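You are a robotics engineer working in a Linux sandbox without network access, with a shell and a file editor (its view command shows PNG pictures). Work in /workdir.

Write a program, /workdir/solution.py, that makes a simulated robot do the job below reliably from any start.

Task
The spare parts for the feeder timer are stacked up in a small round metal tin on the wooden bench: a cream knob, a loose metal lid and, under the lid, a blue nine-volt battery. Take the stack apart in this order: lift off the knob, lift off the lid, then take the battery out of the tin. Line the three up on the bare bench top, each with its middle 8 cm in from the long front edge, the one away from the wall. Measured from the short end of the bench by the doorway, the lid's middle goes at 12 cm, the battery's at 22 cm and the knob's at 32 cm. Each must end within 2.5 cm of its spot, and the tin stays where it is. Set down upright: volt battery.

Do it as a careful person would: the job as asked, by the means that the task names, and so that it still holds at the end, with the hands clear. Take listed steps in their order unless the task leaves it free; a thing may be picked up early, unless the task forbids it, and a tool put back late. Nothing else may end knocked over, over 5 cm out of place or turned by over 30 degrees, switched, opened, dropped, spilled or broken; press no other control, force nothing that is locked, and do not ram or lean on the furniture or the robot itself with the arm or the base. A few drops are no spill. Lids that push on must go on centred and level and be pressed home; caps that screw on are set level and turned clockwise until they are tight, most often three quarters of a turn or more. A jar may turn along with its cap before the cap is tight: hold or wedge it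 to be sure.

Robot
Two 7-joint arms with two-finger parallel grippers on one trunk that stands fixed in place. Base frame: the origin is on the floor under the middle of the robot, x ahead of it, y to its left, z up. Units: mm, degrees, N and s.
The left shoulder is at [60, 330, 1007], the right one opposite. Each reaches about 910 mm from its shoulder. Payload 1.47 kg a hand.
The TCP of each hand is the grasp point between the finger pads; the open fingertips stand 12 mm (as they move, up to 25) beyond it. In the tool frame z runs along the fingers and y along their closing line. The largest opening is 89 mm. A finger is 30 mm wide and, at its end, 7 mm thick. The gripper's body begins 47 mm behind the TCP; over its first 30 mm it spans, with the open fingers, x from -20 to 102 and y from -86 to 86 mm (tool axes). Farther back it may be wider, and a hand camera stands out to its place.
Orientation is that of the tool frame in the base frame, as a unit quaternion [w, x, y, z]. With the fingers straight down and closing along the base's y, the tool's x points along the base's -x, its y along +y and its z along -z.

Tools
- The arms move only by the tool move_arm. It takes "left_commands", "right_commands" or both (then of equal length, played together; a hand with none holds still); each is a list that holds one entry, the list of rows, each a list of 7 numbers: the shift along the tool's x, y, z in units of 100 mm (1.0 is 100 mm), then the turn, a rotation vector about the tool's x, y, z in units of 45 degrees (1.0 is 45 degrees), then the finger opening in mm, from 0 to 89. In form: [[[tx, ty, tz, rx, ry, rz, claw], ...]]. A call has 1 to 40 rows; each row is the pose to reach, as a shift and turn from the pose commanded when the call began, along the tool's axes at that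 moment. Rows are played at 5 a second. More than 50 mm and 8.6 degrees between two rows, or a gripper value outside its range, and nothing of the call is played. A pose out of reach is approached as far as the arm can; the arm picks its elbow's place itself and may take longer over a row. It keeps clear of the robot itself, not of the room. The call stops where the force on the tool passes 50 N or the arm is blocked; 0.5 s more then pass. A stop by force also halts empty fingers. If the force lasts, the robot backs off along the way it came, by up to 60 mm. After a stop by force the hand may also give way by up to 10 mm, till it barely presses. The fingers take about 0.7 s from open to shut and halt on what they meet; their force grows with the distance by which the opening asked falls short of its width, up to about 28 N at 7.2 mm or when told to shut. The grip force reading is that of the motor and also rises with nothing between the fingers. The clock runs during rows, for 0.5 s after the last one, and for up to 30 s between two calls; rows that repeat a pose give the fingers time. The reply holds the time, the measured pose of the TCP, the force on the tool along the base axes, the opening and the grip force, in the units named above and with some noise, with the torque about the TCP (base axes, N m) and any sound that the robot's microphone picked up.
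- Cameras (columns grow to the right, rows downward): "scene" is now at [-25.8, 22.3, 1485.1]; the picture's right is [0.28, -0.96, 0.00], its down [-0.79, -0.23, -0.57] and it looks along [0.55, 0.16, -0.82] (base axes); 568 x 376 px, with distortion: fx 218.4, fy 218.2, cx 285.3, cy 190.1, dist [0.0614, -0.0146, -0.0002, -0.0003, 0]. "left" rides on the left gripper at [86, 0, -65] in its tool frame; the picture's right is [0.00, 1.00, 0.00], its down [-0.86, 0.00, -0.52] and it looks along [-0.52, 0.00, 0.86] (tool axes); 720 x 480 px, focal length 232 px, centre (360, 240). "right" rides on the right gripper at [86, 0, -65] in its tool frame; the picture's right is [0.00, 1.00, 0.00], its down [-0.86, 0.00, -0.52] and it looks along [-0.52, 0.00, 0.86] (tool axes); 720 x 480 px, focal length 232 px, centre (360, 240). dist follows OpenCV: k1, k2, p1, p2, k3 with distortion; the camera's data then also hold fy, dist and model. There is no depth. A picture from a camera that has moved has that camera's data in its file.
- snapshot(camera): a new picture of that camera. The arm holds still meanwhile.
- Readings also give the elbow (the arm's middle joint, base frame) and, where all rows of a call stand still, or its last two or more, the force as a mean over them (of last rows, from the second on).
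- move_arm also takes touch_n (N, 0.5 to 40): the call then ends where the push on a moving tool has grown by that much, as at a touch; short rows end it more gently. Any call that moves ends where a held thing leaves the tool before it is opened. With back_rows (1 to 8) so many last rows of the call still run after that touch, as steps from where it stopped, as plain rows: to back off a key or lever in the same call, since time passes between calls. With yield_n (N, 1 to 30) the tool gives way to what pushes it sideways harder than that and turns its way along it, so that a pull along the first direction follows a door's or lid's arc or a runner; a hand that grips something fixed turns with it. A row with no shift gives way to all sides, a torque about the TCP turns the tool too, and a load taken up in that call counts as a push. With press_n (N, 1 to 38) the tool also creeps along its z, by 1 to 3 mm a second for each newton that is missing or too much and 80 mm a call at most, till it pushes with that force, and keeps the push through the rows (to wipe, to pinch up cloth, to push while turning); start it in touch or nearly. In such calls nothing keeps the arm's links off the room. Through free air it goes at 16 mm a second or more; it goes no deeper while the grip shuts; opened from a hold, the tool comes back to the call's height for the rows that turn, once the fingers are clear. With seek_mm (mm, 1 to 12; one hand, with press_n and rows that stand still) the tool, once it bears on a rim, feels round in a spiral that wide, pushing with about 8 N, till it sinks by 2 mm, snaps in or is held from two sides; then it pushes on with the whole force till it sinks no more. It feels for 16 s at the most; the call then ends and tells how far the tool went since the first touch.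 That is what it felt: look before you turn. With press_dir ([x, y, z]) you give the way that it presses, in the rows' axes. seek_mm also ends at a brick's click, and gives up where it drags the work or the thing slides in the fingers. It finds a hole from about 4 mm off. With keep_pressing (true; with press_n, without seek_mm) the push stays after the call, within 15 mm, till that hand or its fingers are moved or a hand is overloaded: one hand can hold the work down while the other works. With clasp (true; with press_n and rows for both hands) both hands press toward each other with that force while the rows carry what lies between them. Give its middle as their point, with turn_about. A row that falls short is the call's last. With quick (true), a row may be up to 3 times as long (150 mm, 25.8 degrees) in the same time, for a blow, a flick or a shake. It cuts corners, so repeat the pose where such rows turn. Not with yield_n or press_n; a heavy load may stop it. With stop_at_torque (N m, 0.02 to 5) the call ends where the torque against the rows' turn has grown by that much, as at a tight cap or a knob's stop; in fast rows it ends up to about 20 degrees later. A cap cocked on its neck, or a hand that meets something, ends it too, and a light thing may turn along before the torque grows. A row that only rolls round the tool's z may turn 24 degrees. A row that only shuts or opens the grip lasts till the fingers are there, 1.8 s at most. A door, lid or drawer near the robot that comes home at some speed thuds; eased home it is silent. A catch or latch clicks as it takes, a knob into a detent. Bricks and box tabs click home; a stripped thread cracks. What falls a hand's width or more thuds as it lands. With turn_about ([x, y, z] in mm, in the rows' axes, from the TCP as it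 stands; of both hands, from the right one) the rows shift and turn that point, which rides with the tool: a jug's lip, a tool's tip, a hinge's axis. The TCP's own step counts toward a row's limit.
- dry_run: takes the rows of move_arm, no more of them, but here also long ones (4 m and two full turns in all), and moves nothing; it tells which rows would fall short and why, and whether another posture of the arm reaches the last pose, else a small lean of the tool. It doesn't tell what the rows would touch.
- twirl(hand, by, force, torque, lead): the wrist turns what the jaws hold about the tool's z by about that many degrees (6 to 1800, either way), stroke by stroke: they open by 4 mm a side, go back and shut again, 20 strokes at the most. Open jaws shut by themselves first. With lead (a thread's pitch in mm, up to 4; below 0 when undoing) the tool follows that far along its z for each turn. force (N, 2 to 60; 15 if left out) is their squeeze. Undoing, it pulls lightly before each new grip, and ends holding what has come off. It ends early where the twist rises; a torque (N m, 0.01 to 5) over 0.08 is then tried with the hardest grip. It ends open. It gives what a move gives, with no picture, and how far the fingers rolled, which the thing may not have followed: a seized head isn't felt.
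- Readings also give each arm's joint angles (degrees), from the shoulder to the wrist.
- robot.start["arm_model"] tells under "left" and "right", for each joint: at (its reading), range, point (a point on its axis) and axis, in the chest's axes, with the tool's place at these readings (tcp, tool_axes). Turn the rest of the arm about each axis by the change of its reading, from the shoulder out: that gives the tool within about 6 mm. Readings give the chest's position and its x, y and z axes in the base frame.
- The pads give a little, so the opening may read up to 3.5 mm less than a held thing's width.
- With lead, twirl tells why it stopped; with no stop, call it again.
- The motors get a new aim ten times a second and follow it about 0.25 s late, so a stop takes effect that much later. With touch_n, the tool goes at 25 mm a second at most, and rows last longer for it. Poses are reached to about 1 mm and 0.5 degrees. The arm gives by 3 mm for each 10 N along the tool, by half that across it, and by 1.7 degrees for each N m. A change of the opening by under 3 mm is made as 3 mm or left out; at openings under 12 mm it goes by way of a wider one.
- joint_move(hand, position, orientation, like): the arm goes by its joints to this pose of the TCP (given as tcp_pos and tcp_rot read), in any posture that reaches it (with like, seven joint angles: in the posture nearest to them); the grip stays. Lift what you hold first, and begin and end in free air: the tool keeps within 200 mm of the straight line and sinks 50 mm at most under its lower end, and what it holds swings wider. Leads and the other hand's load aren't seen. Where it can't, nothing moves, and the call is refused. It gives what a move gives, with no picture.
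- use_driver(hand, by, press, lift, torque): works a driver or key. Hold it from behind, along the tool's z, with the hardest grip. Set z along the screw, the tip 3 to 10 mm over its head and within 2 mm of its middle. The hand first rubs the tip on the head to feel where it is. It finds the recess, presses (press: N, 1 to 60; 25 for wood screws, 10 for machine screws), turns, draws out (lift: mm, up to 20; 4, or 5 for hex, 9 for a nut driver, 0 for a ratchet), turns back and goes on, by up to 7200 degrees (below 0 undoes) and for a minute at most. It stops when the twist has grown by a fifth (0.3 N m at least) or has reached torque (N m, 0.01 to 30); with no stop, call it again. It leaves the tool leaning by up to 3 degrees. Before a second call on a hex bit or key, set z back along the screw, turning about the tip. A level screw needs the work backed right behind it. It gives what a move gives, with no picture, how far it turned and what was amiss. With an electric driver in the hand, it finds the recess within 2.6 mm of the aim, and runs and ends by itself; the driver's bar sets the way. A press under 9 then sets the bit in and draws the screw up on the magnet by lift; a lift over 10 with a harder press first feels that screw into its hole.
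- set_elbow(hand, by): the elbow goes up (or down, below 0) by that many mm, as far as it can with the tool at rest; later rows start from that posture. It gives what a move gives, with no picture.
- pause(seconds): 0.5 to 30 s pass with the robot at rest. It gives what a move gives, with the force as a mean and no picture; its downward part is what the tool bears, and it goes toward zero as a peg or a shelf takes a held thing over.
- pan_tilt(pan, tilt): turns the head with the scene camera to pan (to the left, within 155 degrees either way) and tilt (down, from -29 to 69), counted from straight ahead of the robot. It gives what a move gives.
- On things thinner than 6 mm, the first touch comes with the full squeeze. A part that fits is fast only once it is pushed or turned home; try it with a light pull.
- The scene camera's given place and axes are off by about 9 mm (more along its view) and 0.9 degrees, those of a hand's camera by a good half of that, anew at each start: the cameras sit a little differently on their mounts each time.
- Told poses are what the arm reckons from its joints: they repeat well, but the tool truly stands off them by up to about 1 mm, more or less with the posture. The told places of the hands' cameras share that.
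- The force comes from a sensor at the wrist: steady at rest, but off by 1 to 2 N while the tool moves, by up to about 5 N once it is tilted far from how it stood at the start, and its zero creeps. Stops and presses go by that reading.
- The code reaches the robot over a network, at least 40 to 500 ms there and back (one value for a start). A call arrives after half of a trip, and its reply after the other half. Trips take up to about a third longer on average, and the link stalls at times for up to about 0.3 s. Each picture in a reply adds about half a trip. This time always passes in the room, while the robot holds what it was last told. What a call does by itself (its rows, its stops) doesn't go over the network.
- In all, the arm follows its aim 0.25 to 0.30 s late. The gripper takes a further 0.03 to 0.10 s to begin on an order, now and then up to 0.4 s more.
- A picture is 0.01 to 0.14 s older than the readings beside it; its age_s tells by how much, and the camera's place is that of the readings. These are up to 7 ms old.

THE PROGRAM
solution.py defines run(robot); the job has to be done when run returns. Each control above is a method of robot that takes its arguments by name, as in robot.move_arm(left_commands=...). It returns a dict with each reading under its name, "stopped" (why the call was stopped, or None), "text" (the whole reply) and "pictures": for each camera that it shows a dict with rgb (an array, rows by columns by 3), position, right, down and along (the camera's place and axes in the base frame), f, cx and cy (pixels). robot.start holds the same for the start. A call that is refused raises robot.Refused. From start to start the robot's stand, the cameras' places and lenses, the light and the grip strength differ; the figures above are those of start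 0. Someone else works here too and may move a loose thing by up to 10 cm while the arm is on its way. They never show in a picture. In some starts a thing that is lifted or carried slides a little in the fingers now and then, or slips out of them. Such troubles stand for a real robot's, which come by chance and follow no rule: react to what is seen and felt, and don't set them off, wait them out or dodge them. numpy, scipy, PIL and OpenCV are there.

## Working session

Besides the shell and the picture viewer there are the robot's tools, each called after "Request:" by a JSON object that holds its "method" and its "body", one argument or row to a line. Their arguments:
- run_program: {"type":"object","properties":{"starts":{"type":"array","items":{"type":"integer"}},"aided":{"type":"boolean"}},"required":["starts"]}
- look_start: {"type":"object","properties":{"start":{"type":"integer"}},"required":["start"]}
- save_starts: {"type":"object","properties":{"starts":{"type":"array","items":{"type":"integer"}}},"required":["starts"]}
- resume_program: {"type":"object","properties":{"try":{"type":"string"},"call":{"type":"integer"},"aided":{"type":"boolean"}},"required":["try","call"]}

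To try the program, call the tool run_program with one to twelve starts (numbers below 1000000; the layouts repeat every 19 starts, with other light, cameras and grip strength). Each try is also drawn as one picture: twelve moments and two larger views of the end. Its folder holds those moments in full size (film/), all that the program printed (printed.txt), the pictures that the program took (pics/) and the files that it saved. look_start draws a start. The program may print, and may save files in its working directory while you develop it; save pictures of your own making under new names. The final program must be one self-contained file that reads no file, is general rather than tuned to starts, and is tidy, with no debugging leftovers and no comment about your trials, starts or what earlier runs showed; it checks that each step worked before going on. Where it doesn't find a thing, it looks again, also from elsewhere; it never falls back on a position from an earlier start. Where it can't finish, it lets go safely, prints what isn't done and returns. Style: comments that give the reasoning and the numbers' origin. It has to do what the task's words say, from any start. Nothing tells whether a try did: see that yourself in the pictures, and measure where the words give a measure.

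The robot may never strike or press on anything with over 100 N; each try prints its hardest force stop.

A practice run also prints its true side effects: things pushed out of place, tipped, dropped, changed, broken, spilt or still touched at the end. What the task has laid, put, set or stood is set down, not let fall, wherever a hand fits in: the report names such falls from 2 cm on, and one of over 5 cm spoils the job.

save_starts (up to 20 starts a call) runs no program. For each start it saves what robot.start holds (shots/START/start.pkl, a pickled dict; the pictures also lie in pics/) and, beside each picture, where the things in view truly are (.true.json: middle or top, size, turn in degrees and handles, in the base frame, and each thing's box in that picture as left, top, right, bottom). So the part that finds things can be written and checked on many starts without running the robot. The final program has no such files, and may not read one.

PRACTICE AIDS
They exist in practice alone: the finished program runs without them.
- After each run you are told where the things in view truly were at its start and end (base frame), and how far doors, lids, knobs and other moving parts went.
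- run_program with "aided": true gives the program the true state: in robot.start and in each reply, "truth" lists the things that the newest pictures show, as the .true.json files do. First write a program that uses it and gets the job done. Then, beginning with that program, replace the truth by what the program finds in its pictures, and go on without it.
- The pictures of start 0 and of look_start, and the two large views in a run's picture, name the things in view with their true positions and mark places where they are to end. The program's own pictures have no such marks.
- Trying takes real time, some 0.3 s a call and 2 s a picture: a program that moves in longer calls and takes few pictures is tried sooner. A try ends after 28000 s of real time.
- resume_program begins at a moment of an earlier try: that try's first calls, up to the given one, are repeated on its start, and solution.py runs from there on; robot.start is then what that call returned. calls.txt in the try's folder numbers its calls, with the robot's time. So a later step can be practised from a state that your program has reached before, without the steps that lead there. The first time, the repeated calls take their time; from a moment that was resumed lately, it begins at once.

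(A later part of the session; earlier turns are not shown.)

```bash
cd /workdir && cat src/p4*.py src/p5*.py
```

```text
# ------------------------------------------------------------------ the bench

BROWN = -0.25  # blueness half way between the wood's (about -0.5) and a neutral grey's


def plan_of(view, image, points):
    """The picture redrawn on a lattice of points, which takes out the perspective."""
    return sample(image, view.project(points))


def mean_of_seen(stack):
    """Mean over the first axis that skips NaN; NaN where nothing was seen."""
    seen = np.isfinite(stack).sum(0)
    return np.where(seen > 0, np.nansum(stack, 0) / np.maximum(seen, 1), np.nan)


def grain_agreement(views, points):
    """How well the wood's grain in the pictures falls together on a lattice of points."""
    grains = []
    for view in views:
        plan = plan_of(view, view.colour, points)
        light = np.nan_to_num(plan[..., 0])
        grain = cv2.GaussianBlur(light, (0, 0), 0.7) - cv2.GaussianBlur(light, (0, 0), 2)
        brown = cv2.erode(np.uint8(plan[..., 1] < BROWN), np.ones((7, 7), np.uint8))
        grains.append(np.tanh(grain / 0.02) * brown)  # capped at the grain's own 2 percent
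    return np.sum(np.sum(grains, 0) ** 2 - np.sum(np.square(grains), 0))


def bench_height(views):
    """The level, from a low table's up to the hand's, at which the grain agrees best."""
    points = lattice(np.arange(150, 950, 4), np.arange(-450, 450, 4), [0])[:, :, 0]
    return max(range(600, 1080, 4), key=lambda height: grain_agreement(views, points + height * UP))


def measure_mount_turn(views, bench):
    """The camera's turn on its mount: the one at which the grain agrees best, once the
    bench's height is known. Each degree of it would put a part 2 mm off."""
    def discord(by, points):
        return -grain_agreement([view.turned(by) for view in views], points)

    coarse, steps = bench.area(5), np.arange(-1.5, 1.6, 0.5)  # three times the usual error
    start = min(lattice(steps, steps, steps).reshape(-1, 3), key=lambda by: discord(by, coarse))
    options = {"initial_simplex": start + 0.3 * np.eye(4, 3), "maxfev": 100}
    return minimize(discord, start, (bench.area(2.5),), "Nelder-Mead", options=options).x


@dataclass
class Bench:
    corner: np.ndarray  # where the front edge meets the near short end, on the top
    along: np.ndarray  # the way along the front edge, away from that end
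    inward: np.ndarray  # the way from the front edge to the wall
    wood: np.ndarray = None  # the top's colour, against which all others are judged

    @property
    def height(self):
        return self.corner[2]

    def point(self, along, inward, up=0.0):
        return self.corner + along * self.along + inward * self.inward + up * UP

    def area(self, spacing, margin=0):
        """A lattice on the part of the top that the arm works on."""
        steps = lattice(np.arange(margin, 560, spacing), np.arange(margin, 420, spacing))
        return self.corner + steps @ np.array([self.along, self.inward])


def find_bench(views, height):
    """The corner and edges of the bench top, or None if the pictures do not show them."""
    spacing = 3
    points = lattice(np.arange(50, 1400, spacing), np.arange(-900, 900, spacing), [height])[:, :, 0]
    blueness = np.array([plan_of(view, view.colour, points)[..., 1] for view in views])
    if np.sum(blueness < BROWN) < 1000:
        return None
    # Floor and wall are about 0.45 bluer than the wood. The scale stops short of both,
    # so that only the steps between wood and something else are left.
    wood = np.median(blueness[blueness < BROWN])
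    woods = 1 - ramp(blueness - wood, 0.1, 0.4)
    # Edges of the shelf below or of things on top fall elsewhere in each picture and
    # fade in the mean; the top's own edges add up.
    slopes = np.array([np.dstack(np.gradient(cv2.GaussianBlur(w, (0, 0), 0.7))) for w in woods])
    slope = np.nan_to_num(mean_of_seen(slopes))
    steep = np.linalg.norm(slope, axis=2) > 0.02
    places, slope = points[steep][:, :2], slope[steep]

    def best_edge(yaws, robot_outside):
        """Of the lines with wood on the side toward yaw: (length seen, yaw, offset)."""
        found = []
        for yaw in yaws:
            normal = heading(yaw)[:2]
            bins = ((places @ normal + 1800) / spacing).astype(int)
            length = np.convolve(np.bincount(bins, slope @ normal, 1201), [1, 1, 1], "same") * spacing
            offsets = (np.arange(len(length)) + 0.5) * spacing - 1800
            length[robot_outside & (offsets < 0)] = 0
            found.append((length.max(), yaw, offsets[length.argmax()]))
        return max(found)

    # The edge along the wall has the robot on its wood side, so it cannot be taken.
    _, yaw, offset = best_edge(np.arange(-90, 90, 0.25), True)
    length, other_yaw, other_offset = best_edge([yaw - 90, yaw + 90], False)
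    if length < 100:
        return None
    corner = offset * heading(yaw) + other_offset * heading(other_yaw) + height * UP

    def wood_along(bench):
        """How much wood is seen in a strip just inside the supposed front edge."""
        local = (points - corner) @ np.array([bench.along, bench.inward]).T
        strip = (local[..., 0] > 0) & (local[..., 1] > 10) & (local[..., 1] < 100)
        return np.nansum(mean_of_seen(woods)[strip])

    # The front edge is the longer one. The short end that is in reach is the one by
    # the doorway; the other lies more than a metre further along.
    return max(Bench(corner, heading(yaw), heading(other_yaw)),
               Bench(corner, heading(other_yaw), heading(yaw)), key=wood_along)


# ------------------------------------------------------------------ the parts

def circle(diameter, sides):
    """A polygon whose sides touch the circle at their middles."""
    radius = diameter / 2 / np.cos(np.pi / sides)
    return radius * np.array([heading(yaw)[:2] for yaw in np.arange(sides) * 360 / sides])


class Prism:
    """An upright prism around a part's z, as points on its edges and faces.

    Its outline runs counter-clockwise. One of more than four corners stands for a
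    circle, whose sides meet without a crease.
    """

    def __init__(self, outline, bottom, top, spacing=6):
        def spread(start, end):
            count = max(1, round(np.linalg.norm(end - start) / spacing))
            return start + np.outer(np.arange(count) + 0.5, end - start) / count, (end - start) / count

        self.bottom, self.top = bottom, top
        ring = np.c_[outline, np.zeros(len(outline))]
        sides = np.roll(ring, -1, 0) - ring
        outward = unit(np.cross(sides, UP))
        self.radius = float(ring[0] @ outward[0])
        self.corners = np.vstack([ring + bottom * UP, ring + top * UP])
        edges, faces = [], []
        for i, (corner, side, normal) in enumerate(zip(ring, sides, outward)):
            low, high, tall = corner + bottom * UP, corner + top * UP, top - bottom
            # Each edge has a face to its left and right, and the narrower one's width if they form a crease.
            for start, end, left, right, crease in (
                    (low, low + side, normal, -UP, tall), (high, high + side, UP, normal, tall),
                    (low, high, outward[i - 1], normal, self.radius * (len(ring) == 4))):
                points, step = spread(start, end)
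                edges += [(point, step, left, right, crease) for point in points]
            points, step = spread(low, low + side)
            for point in points:
                rungs, rise = spread(point, point + tall * UP)
                faces += [(rung, np.cross(step, rise)) for rung in rungs]
                # The ends are read near their rim: the middle may carry the knob or terminals.
                inset, area = point * [0.8, 0.8, 0], np.linalg.norm(step) * (corner @ normal) / 2
                faces += [(inset + top * UP, UP * area), (inset + bottom * UP, -UP * area)]
        self.edges, self.steps, self.lefts, self.rights, self.creases = (
            np.array(column, np.float32) for column in zip(*edges))
        self.faces, self.areas = (np.array(column, np.float32) for column in zip(*faces))

    def crossed(self, lens, points, margin):
        """Whether the sight lines to the points pass through this prism, taken as round,
        and whether they do so before they get there."""
        rays = points - lens
        ends = (np.array([self.bottom, self.top], np.float32)[:, None, None] - lens[..., 2]) / (rays[..., 2] + 1e-6)
        nearest = -np.sum(lens[..., :2] * rays[..., :2], -1) / (np.sum(rays[..., :2] ** 2, -1) + 1e-6)
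        way = np.clip(nearest, ends.min(0), ends.max(0))
        through = np.linalg.norm(lens[..., :2] + way[..., None] * rays[..., :2], axis=-1) < self.radius + margin
        return through, through & (way < 1)


@dataclass(eq=False)
class Part:
    name: str
    size: tuple  # along its own x, y and z, where z is up when it is upright
    prisms: list  # what shows in its own colour, around its middle
    blueness: tuple  # above the wood's: from where to where its colour fades in, and out again
    girth: float  # the length of its outline, roughly, from any side
    rests: tuple = ((0, 0),)  # (tilt, spin about its own z) in which it lies still on a flat top
    leans: tuple = ()  # the same, roughly, when it leans on something
    least_lean: float = 0  # it is never found leaning by less
    lean_margin: float = 0.08  # by how much a leaning pose has to outscore the resting ones
    topples: float = 0  # tilted by less than this, it falls back upright
    studs: tuple = ()  # metal studs on its top
    spot: float = None  # where it belongs: this far from the short end of the bench
    hold: float = 0  # the point on its z that goes between the pads
    bites: tuple = ()  # how far the fingertips may go beyond that point, best first
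    plays: tuple = ()  # how much wider than the part the fingers may open, best first
    headroom: float = 0  # left under it when carried: about what it can slide and still be held

    def likeness(self, colour):
        """0 to 1 for each pixel: how well its colour (relative to the wood's) suits the part."""
        rise, fall = self.blueness[:2], self.blueness[2:]
        return ramp(colour[..., 1], *rise) * (1 - ramp(colour[..., 1], *fall))

    @cached_property
    def hull(self):
        """Points on its surface. The first prism reaches down to the foot, seen or not."""
        base = self.prisms[0]
        foot = np.vstack([base.corners, base.edges, base.faces]) * [1, 1, 0] - self.size[2] / 2 * UP
        return np.vstack([np.unique(foot, axis=0)] + [np.vstack([p.corners, p.edges]) for p in self.prisms])

    def depth(self, axes):
        """How far its lowest point lies under its middle, for one or many orientations."""
        return np.max(-axes[..., 2, :] @ self.hull.T, -1)


# Sizes and colours are measured on the parts; the spots are the task's.
# The knob is a skirt with a stem on it, and is held by the skirt. On its side it lies
# on skirt and stem, tilted by 111 degrees.
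KNOB = Part("knob", (22, 22, 15), [Prism(circle(22.6, 14), -7.5, -4), Prism(circle(13.4, 10), -3, 8)],
            blueness=(0.17, 0.29, 0.43, 0.53), girth=70, rests=((0, 0), (180, 0), (111, 0)),
            leans=((30, 0),), least_lean=15, topples=60, spot=320, hold=-6, bites=(6, 3, 0), plays=(11,), headroom=8)
# The sides of lid and tin mirror the wood: only the lid's top and the tin's mouth show as metal.
LID = Part("lid", (66, 66, 13), [Prism(circle(65.5, 28), 6.4, 6.5)],
           blueness=(0.25, 0.5, 0.8, 1.1), girth=190, leans=((20, 0),), least_lean=6, topples=75,
           spot=120, bites=(5, 2), plays=(23,), headroom=12)
TIN = Part("tin", (60, 60, 30), [Prism(circle(60, 28), 14.9, 15)], blueness=(0.2, 0.5, 8, 9), girth=175)
# The battery topples at atan(17 / 45). It is held near the top, to keep the hand off the bench when it leans.
BATTERY = Part("battery", (26, 17, 45), [Prism([(12.5, 8), (-12.5, 8), (-12.5, -8), (12.5, -8)], -21.5, 22.5)],
               blueness=(0.7, 1.2, 8, 9), girth=120, rests=((0, 0), (90, 0), (90, 90)),
               leans=((45, 0), (45, 90)), least_lean=24, lean_margin=0.22, topples=20,
               studs=((-6.2, 0, 25), (6.2, 0, 25)), spot=220, hold=12, bites=(16, 11, 6, 2), plays=(16, 8), headroom=16)


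@dataclass
class Pose:
    middle: np.ndarray
    axes: np.ndarray
    score: float = 0.0

    @property
    def tilt(self):
        return float(np.degrees(np.arccos(np.clip(self.axes[2, 2], -1, 1))))


def match(part, view, image, middles, axes, gap):
    """How well the part, in each of the given poses, explains a picture.

    It gains where its outline runs between its colour and another, and where any of
    its edges lies on a step in the picture; it loses where an edge finds no step or a
    face covers the wrong colour. gap is how far to both sides of an edge the picture
    is read. image holds the part's likeness, the light and the blueness.
    """
    to_camera = (axes.transpose(0, 2, 1) @ view.axes).astype(np.float32)
    middles = ((middles - view.position) @ view.axes).astype(np.float32)[:, None]
    lens = -middles @ to_camera.transpose(0, 2, 1)  # the camera, in the part's own axes
    distance = np.linalg.norm(lens, axis=2)

    def pixels(points):
        local = points @ to_camera + middles
        return local[..., :2] / np.maximum(local[..., 2:], 1) * view.focal + view.centre.astype(np.float32)

    def facing(points, normals):
        return (lens[:, 0] @ normals.T - np.sum(points * normals, 1)) / distance

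    gain = wrong = area = 0
    for prism in part.prisms:
        left, right = facing(prism.edges, prism.lefts), facing(prism.edges, prism.rights)
        outline = np.sign(left) / 2 - np.sign(right) / 2
        # A crease next to a face seen edge-on would count the outline a second time.
        shown = abs(outline) + ramp(np.minimum(left, right) * prism.creases, gap, 2 * gap)
        for other in part.prisms:
            if other is not prism:
                overlaps, hidden = other.crossed(lens, prism.edges, gap)
                outline, shown = outline * ~overlaps, shown * ~hidden
        # The normal of the plane through the lens and an edge is that edge's normal in the picture.
        across = (np.cross(prism.steps, prism.edges - lens) @ to_camera)[..., :2] / distance[..., None]
        length = np.linalg.norm(across, axis=2)
        reach = across * (gap * view.focal / (middles[..., 2] * length + 1e-6))[..., None]
        at = pixels(prism.edges)
        step = sample(image, at + reach) - sample(image, at - reach)
        # A step of 0.3 in log light or of 0.15 in blueness is a plain edge; grain and shading give 0.3 of that.
        sharp = np.tanh(abs(step[..., 1]) / 0.3 + abs(step[..., 2]) / 0.15) - 0.3
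        gain += np.nansum(length * (0.6 * outline * step[..., 0] + 0.5 * shown * sharp), 1)

        shown = np.maximum(facing(prism.faces, prism.areas), 0)
        wrong += np.nansum(shown * (1 - sample(image, pixels(prism.faces))[..., 0]), 1)
        area += shown.sum(1)
    score = gain / part.girth - 0.5 * wrong / area

    # A terminal is a grey dot, with the part's colour all round where its end is in view.
    # Nothing in the tin's reflections looks like that.
    for stud in part.studs:
        spots = np.float32(stud) + np.float32([(0, 0, 0)] + [(*xy, -1.5) for xy in circle(10.5, 6)])
        colour = sample(image, pixels(spots))
        grey = ramp(colour[:, 0, 2], 0.2, 0.4) * (1 - ramp(colour[:, 0, 2], 0.7, 1.1))
        toward = lens[:, 0, 2] / distance[:, 0]
        ringed = np.mean(colour[:, 1:, 0], 1)
        score += np.nan_to_num(grey * (0.03 * (toward > -0.4) + 0.2 * ramp(toward, 0.2, 0.7) * ringed))
    return score


def fit(part, views, bench, middles, axes, freedom, spread):
    """The pose that best explains the pictures, improved from the given ones by trial.

    freedom tells, for each starting pose, which of its shifts along and turns about
    the base's x, y and z may change; spread is how far off they may be.
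    """
    images = []
    for view in views:
        colour = view.colour - bench.wood
        images.append(np.dstack([part.likeness(colour), colour[..., :2]]))
    # Many poses get a few wide trials, and ever fewer get ever more and finer ones.
    for size, kept in zip(np.geomspace(spread, 0.25, 36), [len(middles)] * 12 + [24] * 10 + [6] * 14):
        middles, axes, freedom = middles[:kept], axes[:kept], freedom[:kept]
        count, trials = len(middles), int(np.clip(600 / len(middles), 16, 60))
        change = RANDOM.normal(0, size / 2, (count, trials, 6)) * freedom[:, None]
        change[:, 0] = 0
        turns = Rotation.from_rotvec(change[..., 3:].reshape(-1, 3) * 2 / max(part.size)).as_matrix()
        middles = (middles[:, None] + change[..., :3]).reshape(-1, 3)
        axes = turns @ np.repeat(axes, trials, 0)
        # Nothing can lie in the bench top.
        middles[:, 2] = np.maximum(middles[:, 2], bench.height - 1 + part.depth(axes))
        scores = np.mean([match(part, view, image, middles, axes, 1 + size / 4)
                          for view, image in zip(views, images)], 0).reshape(count, trials)
        best = np.arange(count) * trials + scores.argmax(1)
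        # A part rests flat unless the pictures clearly say otherwise, and it cannot stay
        # leaning by so little that it would fall back.
        slight = abs(axes[best, 2, 2]) > np.cos(np.radians(part.least_lean))
        scores = scores.max(1) - freedom[:, 3] * (part.lean_margin + slight)
        order = np.argsort(-scores)
        middles, axes, freedom = middles[best[order]], axes[best[order]], freedom[order]
    return Pose(middles[0], axes[0], float(scores.max()))


def locate(part, views, bench, places, yaw_step):
    """The part's best pose near any of the places: resting on a side, or leaning on something."""
    stances = [(tilt, spin, 0) for tilt, spin in part.rests] + [(tilt, spin, 1) for tilt, spin in part.leans]
    starts = []
    for place, (tilt, spin, leaning) in itertools.product(places, stances):
        round_from_above = part is not BATTERY and tilt % 180 == 0
        for yaw in range(0, 360, yaw_step * (3 if round_from_above else 1)):
            starts.append((place, (yaw, tilt, spin), (1, 1, 1, leaning, leaning, 1)))
    middles, angles, freedom = map(np.array, zip(*starts))
    return fit(part, views, bench, middles, turn("ZYZ", angles), freedom, 10)


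def sightings(part, views, bench, count):
    """The likeliest places of the part: where every picture shows a blob of its colour and size."""
    spacing = 3
    area = bench.area(spacing)
    images = [part.likeness(view.colour - bench.wood) for view in views]
    radius, shown = min(part.size[:2]) / 2 / spacing, part.prisms[0]
    ups = np.arange(4, 70 - 0.75 * part.size[2], 6)  # from the bench top to as high as it lies in the stack
    blobs = []
    for up in ups:
        plans = np.array([plan_of(view, image, area + up * UP) for view, image in zip(views, images)])
        seen = np.isfinite(plans)
        each = [cv2.GaussianBlur(plan, (0, 0), 0.6 * radius) - cv2.GaussianBlur(plan, (0, 0), 1.3 * radius)
                for plan in np.nan_to_num(plans)]
        blobs.append(np.where(seen.sum(0) > 1, np.where(seen, each, 1).min(0), 0))
    # Far from the hand the pictures see things from one side only, and agree by chance.
    far = np.linalg.norm((area - views[0].tcp)[..., :2], axis=2) / 250
    blobs, places = np.array(blobs) / (1 + far ** 2), []
    for _ in range(count):
        level, i, j = np.unravel_index(blobs.argmax(), blobs.shape)
        if blobs[level, i, j] < 0.02:
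            break
        places.append(area[i, j] + (ups[level] - (shown.bottom + shown.top) / 2) * UP)
        blobs[:, np.linalg.norm(area - area[i, j], axis=2) < 25] = 0
    return places


def search(part, views, bench):
    """The part's pose anywhere in the pictures, or None if nothing there looks like it."""
    places = sightings(part, views, bench, 12)
    if not places:
        return None
    pose = locate(part, views, bench, places, 120)
    # Trials can settle on a second-best pose, so they start afresh from the best one, twice.
    for _ in range(2):
        pose = max(pose, locate(part, views, bench, [pose.middle], 30), key=lambda pose: pose.score)
    # The parts score 0.5 to 1.1 and clutter under 0.2, but lid and tin get up to 0.4 for each other.
    return pose if pose.score > (0.44 if part in (LID, TIN) else 0.3) else None


def end_facing(pose, view):
    """Cosine of the angle at which a picture shows the part's top; below 0, its bottom."""
    return float(unit(view.position - pose.middle) @ pose.axes[:, 2])


def tell_ends(pose, views, bench):
    """The battery's pose, turned end for end if need be to bring its terminals to the top.

    The terminals take up 25 percent or more of the middle of their end; the other is all blue.
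    """
    side = np.sign(max((end_facing(pose, view) for view in views), key=abs))
    patch = pose.middle + lattice(np.arange(-9, 10), np.arange(-4, 5), [22 * side])[:, :, 0] @ pose.axes.T
    metal = max((np.mean(plan_of(view, view.colour, patch)[..., 1] - bench.wood[1] < 0.8)
                 for view in views if side * end_facing(pose, view) > 0.6), default=None)
    if metal is None or (metal > 0.12) == (side > 0):
        return pose
    return Pose(pose.middle, pose.axes * [1, -1, -1], pose.score)
```

```bash
cd /workdir && cat src/p6*.py src/p7*.py
```

```text
# -------------------------------------------------------------------- the arm

def hand_angles(axes):
    """(yaw, pitch, roll) for hand_axes. The wrist turns through 350 degrees, with its
    gap near a yaw of -20, so counting yaw from there keeps every turn within its range."""
    yaw, roll, pitch = Rotation.from_matrix(axes).as_euler("ZXY", degrees=True)
    return np.array([(yaw + 20) % 360 - 20, pitch % 360 - 180, roll])


def between(start, end, step):
    """Poses (TCP, axes) after start up to end, at most step mm and 8 degrees apart."""
    first, last = hand_angles(start[1]), hand_angles(end[1])
    count = int(max(np.linalg.norm(end[0] - start[0]) / step, np.linalg.norm(last - first) / 7.5)) + 1
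    return [(start[0] + (end[0] - start[0]) * k / count, hand_axes(*(first + (last - first) * k / count)))
            for k in range(1, count + 1)]


class Arm:
    """Moves one hand through poses (TCP, axes) in the base frame."""

    def __init__(self, robot, side):
        self.robot, self.side = robot, side
        self.reading = robot.start
        self.aim = self.measured  # rows count from the commanded pose, which is kept here
        self.opening = min(self.width, 89.0)

    @property
    def measured(self):
        turned = Rotation.from_quat(np.roll(self.reading[self.side + "_tcp_rot"], -1))
        return np.array(self.reading[self.side + "_tcp_pos"], float), turned.as_matrix()

    @property
    def width(self):
        return float(self.reading[self.side + "_width"])

    def commands(self, poses):
        tcp, axes = self.aim
        rows, spin = [], np.zeros(3)
        for target, target_axes in poses:
            short = Rotation.from_matrix(axes.T @ target_axes).as_rotvec(degrees=True)
            # Past half a turn, the long way round is the one that continues the rows before.
            spin = min(short, short - 360 * unit(short), key=lambda way: np.linalg.norm(way - spin))
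            rows.append(np.r_[(target - tcp) @ axes / 100, spin / 45, self.opening].tolist())
        return {self.side + "_commands": [rows]}

    def reaches(self, poses):
        return "fall short" not in self.robot.dry_run(**self.commands(poses))["text"]

    def play(self, poses, **options):
        """Run one row for each pose. True if nothing stopped the hand on the way."""
        for first in range(0, len(poses), 20):  # 20 rows stay under half a turn
            batch = poses[first:first + 20]
            self.reading = self.robot.move_arm(**self.commands(batch), **options)
            tcp, axes = self.measured
            if self.reading["stopped"] or "out of reach" in self.reading["text"]:
                self.aim = (tcp, axes)  # the robot, too, commands the pose it got to
            else:
                # Lean a little toward the reading, so that small errors cannot add up.
                blend = Rotation.from_matrix([batch[-1][1], axes]).mean([0.7, 0.3])
                self.aim = (0.7 * batch[-1][0] + 0.3 * tcp, blend.as_matrix())
            if self.reading["stopped"]:
                return False
        return True

    def move(self, *waypoints, step=40, **options):
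        poses = [self.aim]
        for waypoint in waypoints:
            poses += between(poses[-1], waypoint, step)
        return self.play(poses[1:], **options)

    def shift(self, up, **options):
        return self.move((self.aim[0] + up * UP, self.aim[1]), **options)

    def grip(self, opening):
        self.opening = float(opening)
        self.play([self.aim] * 3)

    def feel_down(self, pose, step=2):
        """Creep to a pose until the hand, or what it holds, touches. True if it did.

        The force reading is off by up to 2 N on the move, so a touch counts only
        when a second try ends at the same height.
        """
        height = None
        while not self.move(pose, step=step, touch_n=2):
            if height is not None and height - self.aim[0][2] < 0.8:
                return True
            height = self.aim[0][2]
        return False

    def look(self):
        picture = self.robot.snapshot(camera=self.side)["pictures"][self.side]
        return View(picture, *self.measured, self.width)


# ------------------------------------------------------- what is in the way

class Layout:
    """What is known to stand on the bench: the parts, and clutter wherever no wood shows."""

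    SPACING = 3
    CLUTTER_HEIGHT = 40  # one camera gives no height; the gadgets near the tin are lower than this
    BERTH = 2  # kept from the parts, for the errors of camera and arm

    def __init__(self, bench):
        self.bench = bench
        self.area = bench.area(self.SPACING)
        self.clutter = np.zeros(self.area.shape[:2], bool)
        self.poses = {}

    def update(self, views):
        """A place is bare if any picture shows wood there, and taken if two show something else."""
        plans = np.array([plan_of(view, view.colour, self.area) for view in views]) - self.bench.wood
        bare = ((abs(plans[..., 1]) < 0.27) & (abs(plans[..., 2]) < 0.2)).any(0)
        taken = (self.clutter | (np.isfinite(plans[..., 0]).sum(0) > 1)) & ~bare
        taken[:3] = taken[:, :3] = False  # the bench's own edges
        self.clutter = cv2.morphologyEx(np.uint8(taken), cv2.MORPH_OPEN, np.ones((3, 3), np.uint8)) > 0

    def heights(self, without=None):
        """A function that gives the level of the ground under points, leaving one part out."""
        bench, places = self.bench, self.area[..., :2]
        clutter = self.clutter.copy()
        for part, pose in self.poses.items():
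            clutter &= np.linalg.norm(places - pose.middle[:2], axis=2) > max(part.size) / 2 + 12
        clutter = cv2.dilate(np.uint8(clutter), np.ones((3, 3), np.uint8))

        def ground(points):
            cells = (points - bench.corner) @ np.array([bench.along, bench.inward]).T / self.SPACING
            i, j = np.clip(np.round(cells).astype(int), 0, np.array(clutter.shape) - 1).T
            level = bench.height + self.CLUTTER_HEIGHT * clutter[i, j]
            for part, pose in self.poses.items():
                if part is not without:
                    hull = part.hull @ pose.axes.T
                    off = np.linalg.norm(points[:, :2] - pose.middle[:2], axis=1)
                    top = pose.middle[2] + hull[:, 2].max() + self.BERTH
                    if part is TIN:  # hollow: a wall of 2 mm round a floor of 4
                        top = np.where(off > part.size[0] / 2 - 2 - self.BERTH, top, bench.height + 4)
                    radius = np.linalg.norm(hull[:, :2], axis=1).max() + self.BERTH
                    level = np.where(off < radius, np.maximum(level, top), level)
            return level

        return ground


def placed(points, pose):
    """Points given in tool axes, with the hand in a pose."""
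    return pose[0] + points @ pose[1].T


def intrusion(points, ground):
    """How far the points would have to rise to be clear of everything."""
    return float(np.max(ground(points) - points[:, 2]))


def route(start, end, points, ground, headroom):
    """Waypoints that keep the points just headroom above everything from start to end:
    first straight up, and then across and lower wherever that has become possible."""
    poses = [start] + between(start, end, 15)
    needed = [tcp[2] + intrusion(placed(points, (tcp, axes)), ground) + headroom for tcp, axes in poses]
    return [(np.r_[tcp[:2], max(needed[max(k - 1, 0):] + [end[0][2]])], axes) for k, (tcp, axes) in enumerate(poses)]


# -------------------------------------------------- how to take and set a part

# Leaning further, the camera's side (102 mm out, 72 behind the tips) or the wrist meets the bench.
PITCHES = (0, -10, -20, -30, 15, 30, 45, 60)
PITCH_RANGE = (-30, 70)
YAWS = range(15, 330, 30)


@dataclass
class Grasp:
    cost: float
    pose: tuple  # of the hand
    width: float
    opening: float
    spare: float  # how far the hand may stop short and still get a grip
    points: np.ndarray  # the hand's, in tool axes
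    middle: np.ndarray  # the part's, in tool axes
    axes: np.ndarray  # the part's, in tool axes

    def upright_pitch(self):
        """The pitch of the hand at which the part stands upright."""
        return float(np.degrees(np.arctan2(self.axes[0, 2], -self.axes[2, 2])))


def lean_cost(axes, bench):
    """The hand's lean in degrees; it counts about triple toward the wall, where the tall things stand."""
    return np.degrees(np.arccos(min(-axes[2, 2], 1))) + 120 * max(-axes[:, 2] @ bench.inward, 0)


def grasps(part, pose, layout, yaw_now):
    """Ways to take the part, always across its z and with the closing line near level."""
    axis, ground = pose.axes[:, 2], layout.heights(without=part)
    if part is BATTERY:
        lines = [(sign * pose.axes[:, i], part.size[i]) for i in (0, 1) for sign in (1, -1)]
    elif abs(axis[2]) > 0.999:
        lines = [(heading(yaw + 90), part.size[0]) for yaw in YAWS]
    else:
        lines = [(sign * unit(np.cross(axis, UP)), part.size[0]) for sign in (1, -1)]
    upside_down = part is BATTERY and axis[2] < -0.3  # then its bottom is the end within reach
    hold, found = pose.middle + (-part.hold if upside_down else part.hold) * axis, []
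    for (line, width), play in itertools.product(lines, part.plays):
        if abs(line[2]) > 0.5:
            continue
        points, tip = hand_points(width + play, width), tip_reach(width)
        yaw, roll = np.degrees([np.arctan2(-line[0], line[1]), np.arcsin(line[2])])
        for pitch, bite, aside in itertools.product(PITCHES, part.bites, (0, -5, 5, -10, 10) if pose.tilt > 1 else (0,)):
            axes = hand_axes(yaw, pitch, roll)
            tcp = hold + axes @ [aside, 0, bite - tip]
            tcp[2] = max(tcp[2], layout.bench.height + 1.2 - np.min(points @ axes[2]))
            across, _, ahead = (hold - tcp) @ axes
            bite = tip - ahead
            if abs(across) > 12 or bite < min(part.bites) - 0.1:
                continue  # raised off the bench, the pads no longer cover the hold
            # Costs count in degrees of lean: room comes first, then a deep grip (the pads end 2 mm short of the tips).
            cost = (20 * max(intrusion(placed(points, (tcp, axes)), ground), 0) + lean_cost(axes, layout.bench)
                    + 2 * (part.bites[0] - bite) + 20 * max(2.5 - bite, 0) + abs(across) + width / 2 - play
                    + abs(hand_angles(axes)[0] - yaw_now) / 30)
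            found.append(Grasp(cost, (tcp, axes), width, width + play, max(bite - min(part.bites), 3), points,
                               (pose.middle - tcp) @ axes, axes.T @ pose.axes))
    return found


def release_pitch(part, grasp):
    """(cost, pitch) for setting the part down: upright if the hand can lean that far,
    else on its side, from where a second grasp can stand it up."""
    upright = grasp.upright_pitch()
    options = [(0, upright, 0.5 * part.topples)]
    options += [(300, upright + sign * tilt, 15) for tilt, _ in part.rests[2:3] for sign in (1, -1)]
    found = []
    for cost, wanted, slack in options:
        pitch = float(np.clip(wanted, *PITCH_RANGE))
        axes = hand_axes(0, pitch)
        # Where a fingertip is lower than the part, the part has to fall that last bit.
        fall = grasp.middle @ axes[2] - part.depth(axes @ grasp.axes) - np.min(grasp.points @ axes[2])
        if abs(wanted - pitch) <= slack and fall < 15:
            found.append((cost + abs(pitch) + 3 * abs(wanted - pitch) + 10 * max(fall, 0), pitch))
    return min(found, default=(np.inf, 0))


def releases(part, grasp, pitch, layout, spot):
    """Poses of the hand that put the part on its spot, best first."""
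    bench, ground = layout.bench, layout.heights(without=part)
    points = np.vstack([grasp.points, grasp.middle + part.hull @ grasp.axes.T])
    found = []
    # Should something be in the way, the part goes up to 14 of the allowed 25 mm aside.
    for yaw, aside in itertools.product(YAWS, [np.zeros(3)] + [14 * heading(way) for way in range(0, 360, 60)]):
        axes = hand_axes(yaw, pitch)
        tcp = spot + aside - axes @ grasp.middle
        tcp[2] = bench.height - np.min(points @ axes[2])
        cost = 20 * intrusion(placed(points, (tcp, axes)), ground) + lean_cost(axes, bench) + np.linalg.norm(aside)
        top = axes @ grasp.axes[:, 2]
        if top[2] < 0.5:  # on its side: with the top toward the robot's right, it is easy to stand up
            cost += 100 * (1 - top @ heading(230))
        found.append((cost + abs(yaw - hand_angles(grasp.pose[1])[0]) / 30, (tcp, axes)))
    return [pose for _, pose in sorted(found, key=lambda option: option[0])]
```

```bash
cd /workdir && cat src/p8*.py; cat dev_tail.py faults.py build.py
```

```text
# -------------------------------------------------------------------- the job

ORDER = (KNOB, LID, BATTERY)
SPOT_INWARD = 80  # from the front edge, by the task
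SPOT_SLACK = 16  # the task's 25 mm, less what the bench's edges and the part may be misjudged by
SHOULDER = np.array([60.0, 330.0])
REACH = 670  # from the shoulder in plan, with the fingers straight down at the height of a close look
MOST_TRIES = 12  # for each part: a slip may cost three, and may come more than once
CLOSE, WIDE = 110, 200  # heights of the TCP above the bench for a close look and for an overview


class Job:
    def __init__(self, robot):
        self.robot = robot
        self.arm = Arm(robot, "left")
        self.mount_shift, self.mount_turn = np.zeros(3), np.zeros(3)
        self.bench = self.layout = self.looked_at = None
        self.views = []  # the last look round; emptied when anything may have changed since
        self.expected = {}  # where each part was last seen or let go
        self.tries = dict.fromkeys(ORDER, 0)
        self.done = []

    # Looking

    def look(self):
        view = self.arm.look()
        view.correct(self.mount_shift)
        return view.turned(self.mount_turn)

    def travel(self, tcp, axes):
        """Take the empty hand to a pose, or as little above it as keeps it clear of everything."""
        points = hand_points(self.arm.opening, self.arm.width)
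        waypoints = route(self.arm.aim, (tcp, axes), points, self.layout.heights(), 15)
        rise = (np.r_[self.arm.aim[0][:2], max(waypoints[0][0][2], self.arm.aim[0][2])], self.arm.aim[1])
        if tcp[2] > self.bench.height + CLOSE + 1:  # high up, the arm's reach is short: climb on the way
            rise[0][2] = max(self.arm.aim[0][2], self.bench.height + CLOSE)
        if not self.arm.move(rise, waypoints[-1]):
            raise GiveUp("the hand met something on its way")

    def look_round(self, point, height):
        """Three pictures from above a point. The camera rides 86 mm off the hand's axis,
        so turning the hand shows the point from three sides."""
        reach = REACH - 0.45 * (height - CLOSE)
        out = point[:2] - SHOULDER
        tcp = np.r_[SHOULDER + out * min(1, reach / np.linalg.norm(out)), self.bench.height + height]
        self.arm.opening = 89.0
        self.views = []
        for yaw in sorted((45, 150, 255), reverse=bool(hand_angles(self.arm.aim[1])[0] > 150)):
            self.travel(tcp, hand_axes(yaw))
            self.views.append(self.look())
        self.looked_at = np.r_[point[:2], height]
        if self.bench.wood is not None:
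            self.layout.update(self.views)

    def survey(self):
        """Calibrate the camera, then find the bench's corner, edges and height."""
        # The idle hand makes way, out beside its own shoulder.
        idle = Arm(self.robot, "right")
        idle.move((np.array([280.0, -380.0, 1170.0]), idle.aim[1]))

        # Lookouts in front of the chest, well above any bench; two openings show more of the fingers.
        views = []
        for x, y, yaw, opening in ((400, 190, 0, 89), (400, 0, 0, 45), (450, 330, 45, 89), (400, -100, 300, 89)):
            self.arm.opening = float(opening)
            self.arm.move((np.array([x, y, 1150.0]), hand_axes(yaw)))
            views.append(self.look() if len(views) > 1 else self.arm.look())
            if len(views) == 2:
                self.mount_shift = measure_mount_shift(views)
                for view in views:
                    view.correct(self.mount_shift)
            if len(views) > 1:
                self.bench = find_bench(views, bench_height(views))
                if self.bench:
                    break
        else:
            raise GiveUp("the bench was not found")

        self.layout = Layout(self.bench)
        self.look_round(self.bench.point(200, 140), WIDE)
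        colours = np.vstack([plan_of(view, view.colour, self.bench.area(10)).reshape(-1, 3) for view in self.views])
        wood = self.bench.wood = np.median(colours[colours[:, 1] < BROWN], 0)
        self.layout.update(self.views)

        # The pictures give the height to about 5 mm; a touch on bare wood gives it to under 1.
        ground, hand = self.layout.heights(), hand_points(32, 32)
        places = [(self.bench.point(along, SPOT_INWARD, tip_reach(32)), hand_axes(45)) for along in range(220, 40, -20)]
        tcp, axes = min(places, key=lambda pose: round(intrusion(placed(hand, pose), ground)))
        self.arm.opening = 32.0
        self.travel(tcp + 60 * UP, axes)
        self.arm.move((tcp + 15 * UP, axes), touch_n=4)
        if not self.arm.feel_down((tcp - 20 * UP, axes)):
            raise GiveUp("the bench top was not felt where it was seen")
        self.bench.corner[2] = self.arm.aim[0][2] - tip_reach(self.arm.width)
        self.mount_turn = measure_mount_turn(views + self.views, self.bench)
        self.views = [view.turned(self.mount_turn) for view in self.views]

        # From above the top its sides are hidden, so these pictures give the truer edges.
        self.bench = find_bench(self.views, self.bench.height)
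        if not self.bench:
            raise GiveUp("the bench's edges were not found")
        self.bench.wood = wood
        self.layout = Layout(self.bench)
        self.layout.update(self.views)

    def spot(self, part):
        return self.bench.point(part.spot, SPOT_INWARD)

    def on_spot(self, part, pose):
        on_bench = pose.middle[2] - part.depth(pose.axes) < self.bench.height + 7
        return on_bench and np.linalg.norm((pose.middle - self.spot(part))[:2]) < SPOT_SLACK

    def in_place(self, part, pose):
        return self.on_spot(part, pose) and pose.tilt < 1

    def find(self, part):
        """The part's pose, from close above it unless it is plainly where it belongs."""
        bench = self.bench
        places = [(self.expected[part], CLOSE)] if part in self.expected else []
        places += [(bench.point(along, inward), height) for along, inward, height in
                   ((200, 140, WIDE), (100, 100, CLOSE), (330, 120, CLOSE), (220, 260, CLOSE), (420, 200, WIDE))]
        for _ in range(len(places) + 4):
            pose = search(part, self.views, bench) if self.views else None
            if pose:
                self.expected[part] = pose.middle
                off = np.linalg.norm(np.r_[pose.middle[:2], CLOSE] - self.looked_at)
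                if off < 20 or (off < 130 and self.in_place(part, pose)):
                    self.layout.poses[part] = pose
                    for other in ORDER:  # those not seen yet are further down the stack
                        self.expected.setdefault(other, pose.middle)
                    return tell_ends(pose, self.views + self.look_at_end(pose), bench) if part is BATTERY else pose
                self.look_round(pose.middle, CLOSE)
            elif places:
                self.look_round(*places.pop(0))
        raise GiveUp(f"the {part.name} was not found")

    def look_at_end(self, pose):
        """A picture of one end of the battery, if it lies so low that the others show neither well."""
        if max(abs(end_facing(pose, view)) for view in self.views) > 0.7:
            return []
        ground, options = self.layout.heights(without=BATTERY), []
        for end in (pose.axes[:, 2], -pose.axes[:, 2]):
            # From 80 mm off and 55 up, the camera looks down on the end at under 40 degrees.
            out = unit(end * [1, 1, 0])
            tcp = np.r_[(pose.middle + 80 * out)[:2], self.bench.height + 55]
            sight = pose.middle + 22 * end + np.outer(np.arange(0, 60, 3), out + 0.75 * UP)
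            # The upper end is best, then one that nothing hides, then the nearer one.
            cost = -100 * end[2] + max(intrusion(sight, ground), 0) + np.linalg.norm(tcp[:2] - SHOULDER) / 100
            options.append((cost, tcp, np.degrees(np.arctan2(-out[1], -out[0]))))
        _, tcp, yaw = min(options, key=lambda option: option[0])
        self.travel(tcp, hand_axes(yaw))
        return [self.look()]

    def note_support(self, part):
        """Find what the part may sit on or in: the lid under the knob, the tin round the battery."""
        support = {KNOB: LID, BATTERY: TIN}.get(part)
        pose = support and search(support, self.views, self.bench)
        if pose:
            self.layout.poses[support], self.expected[support] = pose, pose.middle

    def still_there(self, part, pose):
        """Whether a new picture shows the part as before, since someone may have moved it."""
        now = fit(part, [self.look()], self.bench, pose.middle[None], pose.axes[None],
                  np.array([(1, 1, 0, 0, 0, 0)]), 4)
        return now.score > 0.05 and np.linalg.norm(now.middle - pose.middle) < 6  # bare wood scores under 0

    # Handling

    def plan(self, part, pose):
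        """The best grasp and release that the arm can reach."""
        options = []
        for grasp in grasps(part, pose, self.layout, hand_angles(self.arm.aim[1])[0]):
            cost, pitch = release_pitch(part, grasp)
            if np.isfinite(cost):
                options.append((grasp.cost + cost, pitch, grasp))
        tried = set()
        for _, pitch, grasp in sorted(options, key=lambda option: option[0]):
            posture = tuple(np.round(hand_angles(grasp.pose[1])))
            if posture in tried:
                continue
            tried.add(posture)
            tcp, axes = grasp.pose
            above = (tcp + 45 * UP, axes)
            lead_in = between(self.arm.aim, above, 500)[::-6][::-1] + [grasp.pose, above]
            if not self.arm.reaches(lead_in):
                continue
            for release in releases(part, grasp, pitch, self.layout, self.spot(part))[:22]:
                over = (release[0] + 45 * UP, release[1])
                if self.arm.reaches(lead_in + between(above, over, 500)[::-6][::-1] + [release]):
                    return grasp, release
        raise GiveUp(f"the {part.name} lies where the hand cannot take it")

    def take(self, part, pose, grasp):
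        """Close the fingers on the part. True if it is between them."""
        arm, (tcp, axes) = self.arm, grasp.pose
        arm.opening = float(grasp.opening)
        self.travel(tcp + 30 * UP, axes)
        if not self.still_there(part, pose):
            return False
        if part is KNOB and pose.tilt < 1:
            # Only the skirt's rim, 2 mm high, is square to the pads; above it they squeeze the
            # knob out. So the open tips feel for what it stands on, and close just above that.
            seat = np.r_[tcp[:2], pose.middle[2] - part.size[2] / 2 + tip_reach(grasp.opening)]
            arm.move((seat + 4 * UP, axes), step=5, touch_n=3)
            if not arm.feel_down((seat - 7 * UP, axes), step=1) or arm.aim[0][2] > seat[2] + 6:
                return False
            arm.move((np.r_[tcp[:2], arm.aim[0][2] + 0.9], axes))
        elif not arm.move((tcp, axes), step=5, touch_n=3):
            # A finger met something, such as the tin's rim: the part then hangs that much lower.
            if arm.aim[0][2] > tcp[2] + grasp.spare:
                return False
            grasp.middle = (pose.middle - arm.aim[0]) @ axes
        arm.grip(0)
        return self.holds(grasp)

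    def holds(self, grasp):
        """The pads give by up to 3.5 mm, and a knob that slides is caught by its narrower stem."""
        return 0.5 * grasp.width < self.arm.width < grasp.width + 5

    def carry(self, part, pose, grasp, release):
        """Lift the held part, take it over low and set it down. True if it got there."""
        arm, ground = self.arm, self.layout.heights(without=part)

        def ground_or_covered(points):
            """What the lid covers is not seen yet, but it ends under the lid's top."""
            under = np.linalg.norm(points[:, :2] - pose.middle[:2], axis=1) < part.size[0] / 2 + 5
            return np.maximum(ground(points), under * (pose.middle[2] + part.size[2] / 2))

        load = np.vstack([hand_points(grasp.width, grasp.width), grasp.middle + part.hull @ grasp.axes.T])
        waypoints = route(arm.aim, release, load, ground_or_covered if part is LID else ground, part.headroom)
        if not (arm.move(waypoints[0], step=10) and self.holds(grasp)):
            return False
        if not (arm.move(*waypoints[1:], step=20) and self.holds(grasp)):
            return False
        # The part may have slid either way in the fingers, so the bench is found by touch.
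        return arm.feel_down((release[0] - 12 * UP, release[1])) and self.holds(grasp)

    def transfer(self, part, pose):
        """One try at taking the part from its pose to its spot; the next look tells how it went."""
        self.note_support(part)
        grasp, release = self.plan(part, pose)
        self.views = []
        if self.take(part, pose, grasp):
            if not self.carry(part, pose, grasp, release):
                self.lower_load()
            self.expected[part] = placed(grasp.middle, self.arm.aim)
            del self.layout.poses[part]
        self.let_go(grasp.opening)

    def lower_load(self):
        """Set down, where the hand is, whatever may still be in it."""
        tcp, axes = self.arm.aim
        if self.arm.opening == 0 and self.arm.width > 5:
            self.arm.feel_down((np.r_[tcp[:2], self.bench.height], axes))

    def let_go(self, opening):
        """Open and draw the hand straight up."""
        self.arm.grip(opening)
        self.arm.shift(max(self.bench.height + CLOSE - self.arm.aim[0][2], 0), step=20)

    def bring(self, part):
        """Work on one part until a look shows it in place."""
        while True:
            pose = self.find(part)
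            # Only the battery has to be upright; the others are not fussed over for long.
            will_do = part is not BATTERY and self.tries[part] >= MOST_TRIES / 2 and self.on_spot(part, pose)
            if self.in_place(part, pose) or will_do:
                return
            if self.tries[part] == MOST_TRIES:
                raise GiveUp(f"the {part.name} would not stay in place")
            self.tries[part] += 1
            self.transfer(part, pose)

    def work(self):
        self.survey()
        # Go over the parts again until a whole round finds nothing left to do.
        before = None
        while self.tries != before:
            self.done, before = [], dict(self.tries)
            for part in ORDER:
                self.bring(part)
                self.done.append(part)


def run(robot):
    job = Job(robot)
    try:
        job.work()
    except (GiveUp, robot.Refused) as trouble:
        left = ", ".join(part.name for part in ORDER if part not in job.done)
        print(f"Not finished: {trouble}. Not lined up: {left}.")
        if job.bench:
            job.lower_load()
            job.let_go(89)


# ======================= development only =======================
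import pickle, time, traceback
_F = open('trace.txt', 'w'); _LOG = []; _TRUTH = {}; _EV = []
_N = {'knob': 'cream guitar knob', 'lid': 'split shot tin lid', 'battery': 'blue nine volt battery', 'tin': 'split shot tin'}
np.set_printoptions(precision=1, suppress=True, linewidth=200)
def _tr(*a): print(*a, file=_F, flush=True)
def _truth(n):
    t = _TRUTH.get(_N[n]); return (t['centre'], t['yaw'], t['tilt']) if t else None
class _Robot:
    def __init__(s, r): s.r = r; s.start = r.start; s.Refused = r.Refused; s.last = r.start; s.n = 0; s.fault = None
    def move_arm(s, **k):
        s.n += 1; l = s.last = s.r.move_arm(**k); h = 'left' if 'left_commands' in k else 'right'
        extra = [x for x in l['text'].split('\n') if not x.startswith(('left_', 'right_', 'chest', 'head', 't:', 'left joints', 'right joints'))]
        _tr(' ', s.n, 'mv', len(k[h + '_commands'][0]), k.get('touch_n', ''), l[h + '_tcp_pos'], hand_angles(Rotation.from_quat(np.roll(l[h + '_tcp_rot'], -1)).as_matrix()), 'w', l[h + '_width'], l[h + '_grasp_force'], 'Fz', l[h + '_wrist_force'][2], 't', l['t'], [e[:110] for e in extra])
        if 'left the tool' in (l['stopped'] or ''): _EV.append('slipout@%d' % s.n)
        elif l['stopped'] and 'as was asked' not in l['stopped']: _EV.append('STOP@%d' % s.n)
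        if 'out of reach' in l['text']: _EV.append('reach@%d' % s.n)
        return l
    def dry_run(s, **k):
        s.n += 1; r = s.r.dry_run(**k)
        if 'short' in r['text']: _tr(' ', s.n, 'dry', r['text'][:120])
        return r
    def snapshot(s, **k):
        s.n += 1; r = s.r.snapshot(**k); _TRUTH.update({t['name']: t for t in r.get('truth', [])})
        _LOG.append((str(s.n), r, s.last)); _tr(' ', s.n, 'snap', *[_truth(n) for n in _N if _TRUTH]); return r
def _wrap(owner, name, show):
    f = owner[name] if isinstance(owner, dict) else getattr(owner, name)
    def g(*a, **k):
        t = time.process_time(); r = f(*a, **k); _tr(name, show(a, r), 'cpu %.1f' % (time.process_time() - t)); return r
    owner.__setitem__(name, g) if isinstance(owner, dict) else setattr(owner, name, g)
def _pose(n, p):
    if not p: return n + ' None'
    t = _truth(n); return f'{n} {p.middle} tilt {p.tilt:.0f} score {p.score:.2f}' + (f' err {p.middle - t[0]} true tilt {t[2]}' if t else '')
_wrap(globals(), 'search', lambda a, r: _pose(a[0].name, r))
_wrap(globals(), 'measure_mount_shift', lambda a, r: r)
_wrap(globals(), 'measure_mount_turn', lambda a, r: r)
_wrap(globals(), 'find_bench', lambda a, r: r and (r.corner, np.degrees(np.arctan2(r.along[1], r.along[0])).round(2)))
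_wrap(Job, 'find', lambda a, r: _pose(a[1].name, r))
_wrap(Job, 'plan', lambda a, r: (_EV.append(a[1].name[0].upper() + ('' if a[2].tilt < 1 else '%d' % a[2].tilt)), 'cost %.0f' % r[0].cost, r[0].pose[0], hand_angles(r[0].pose[1]), 'mid', r[0].middle, 'to', r[1][0], hand_angles(r[1][1]))[1:])
_wrap(Job, 'take', lambda a, r: (r or _EV.append('miss'), r)[1])
_wrap(Job, 'carry', lambda a, r: (r or _EV.append('lost'), r)[1])
_wrap(Job, 'still_there', lambda a, r: (r or _EV.append('moved'), r)[1])
_fit = fit
def fit(*a):
    r = _fit(*a)
    if len(a[1]) == 1: _tr('recheck', r.middle - a[3][0], 'score %.2f' % r.score)
    return r
#FAULTS
_run = run
def run(robot):
    global _R
    _R = _Robot(robot)
    try: _run(_R)
    except Exception: print(traceback.format_exc()[-700:])
    print(' '.join(_EV))
    if _TRUTH: pickle.dump(_LOG, open('log.pkl', 'wb'))
_carry = Job.carry; _DONE = {}
def _faulty(self, part, pose, grasp, release):
    rng = np.random.default_rng(int(abs(self.mount_shift.sum()) * 1e4) + len(part.name))
    if part in _DONE: return _carry(self, part, pose, grasp, release)
    _DONE[part] = 1; arm = self.arm; move = arm.move; f = rng.uniform(0, 0.75)
    def hacked(*w, **k):
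        if k.get('step') != 20: return move(*w, **k)
        n = int(f * len(w)); _EV.append('drop%.2f' % f); o = arm.opening
        arm.move = move
        if n: move(*w[:n], step=20)
        arm.opening = min(grasp.width + 10, 89.0); move(*w[n:n + 2], step=7); arm.opening = o; arm.grip(0); return False
    arm.move = hacked
    try: return _carry(self, part, pose, grasp, release)
    finally: arm.move = move
Job.carry = _faulty
import sys,glob
s=''.join(open(f).read() for f in sorted(glob.glob('/workdir/src/p*.py')))
if len(sys.argv)>1:
    t=open('/workdir/dev_tail.py').read()
    if len(sys.argv)>2: t=t.replace('#FAULTS',open(sys.argv[2]).read())
    s+=t
compile(s,'solution.py','exec');open('/workdir/solution.py','w').write(s);print(len(s.splitlines()),'lines')
```

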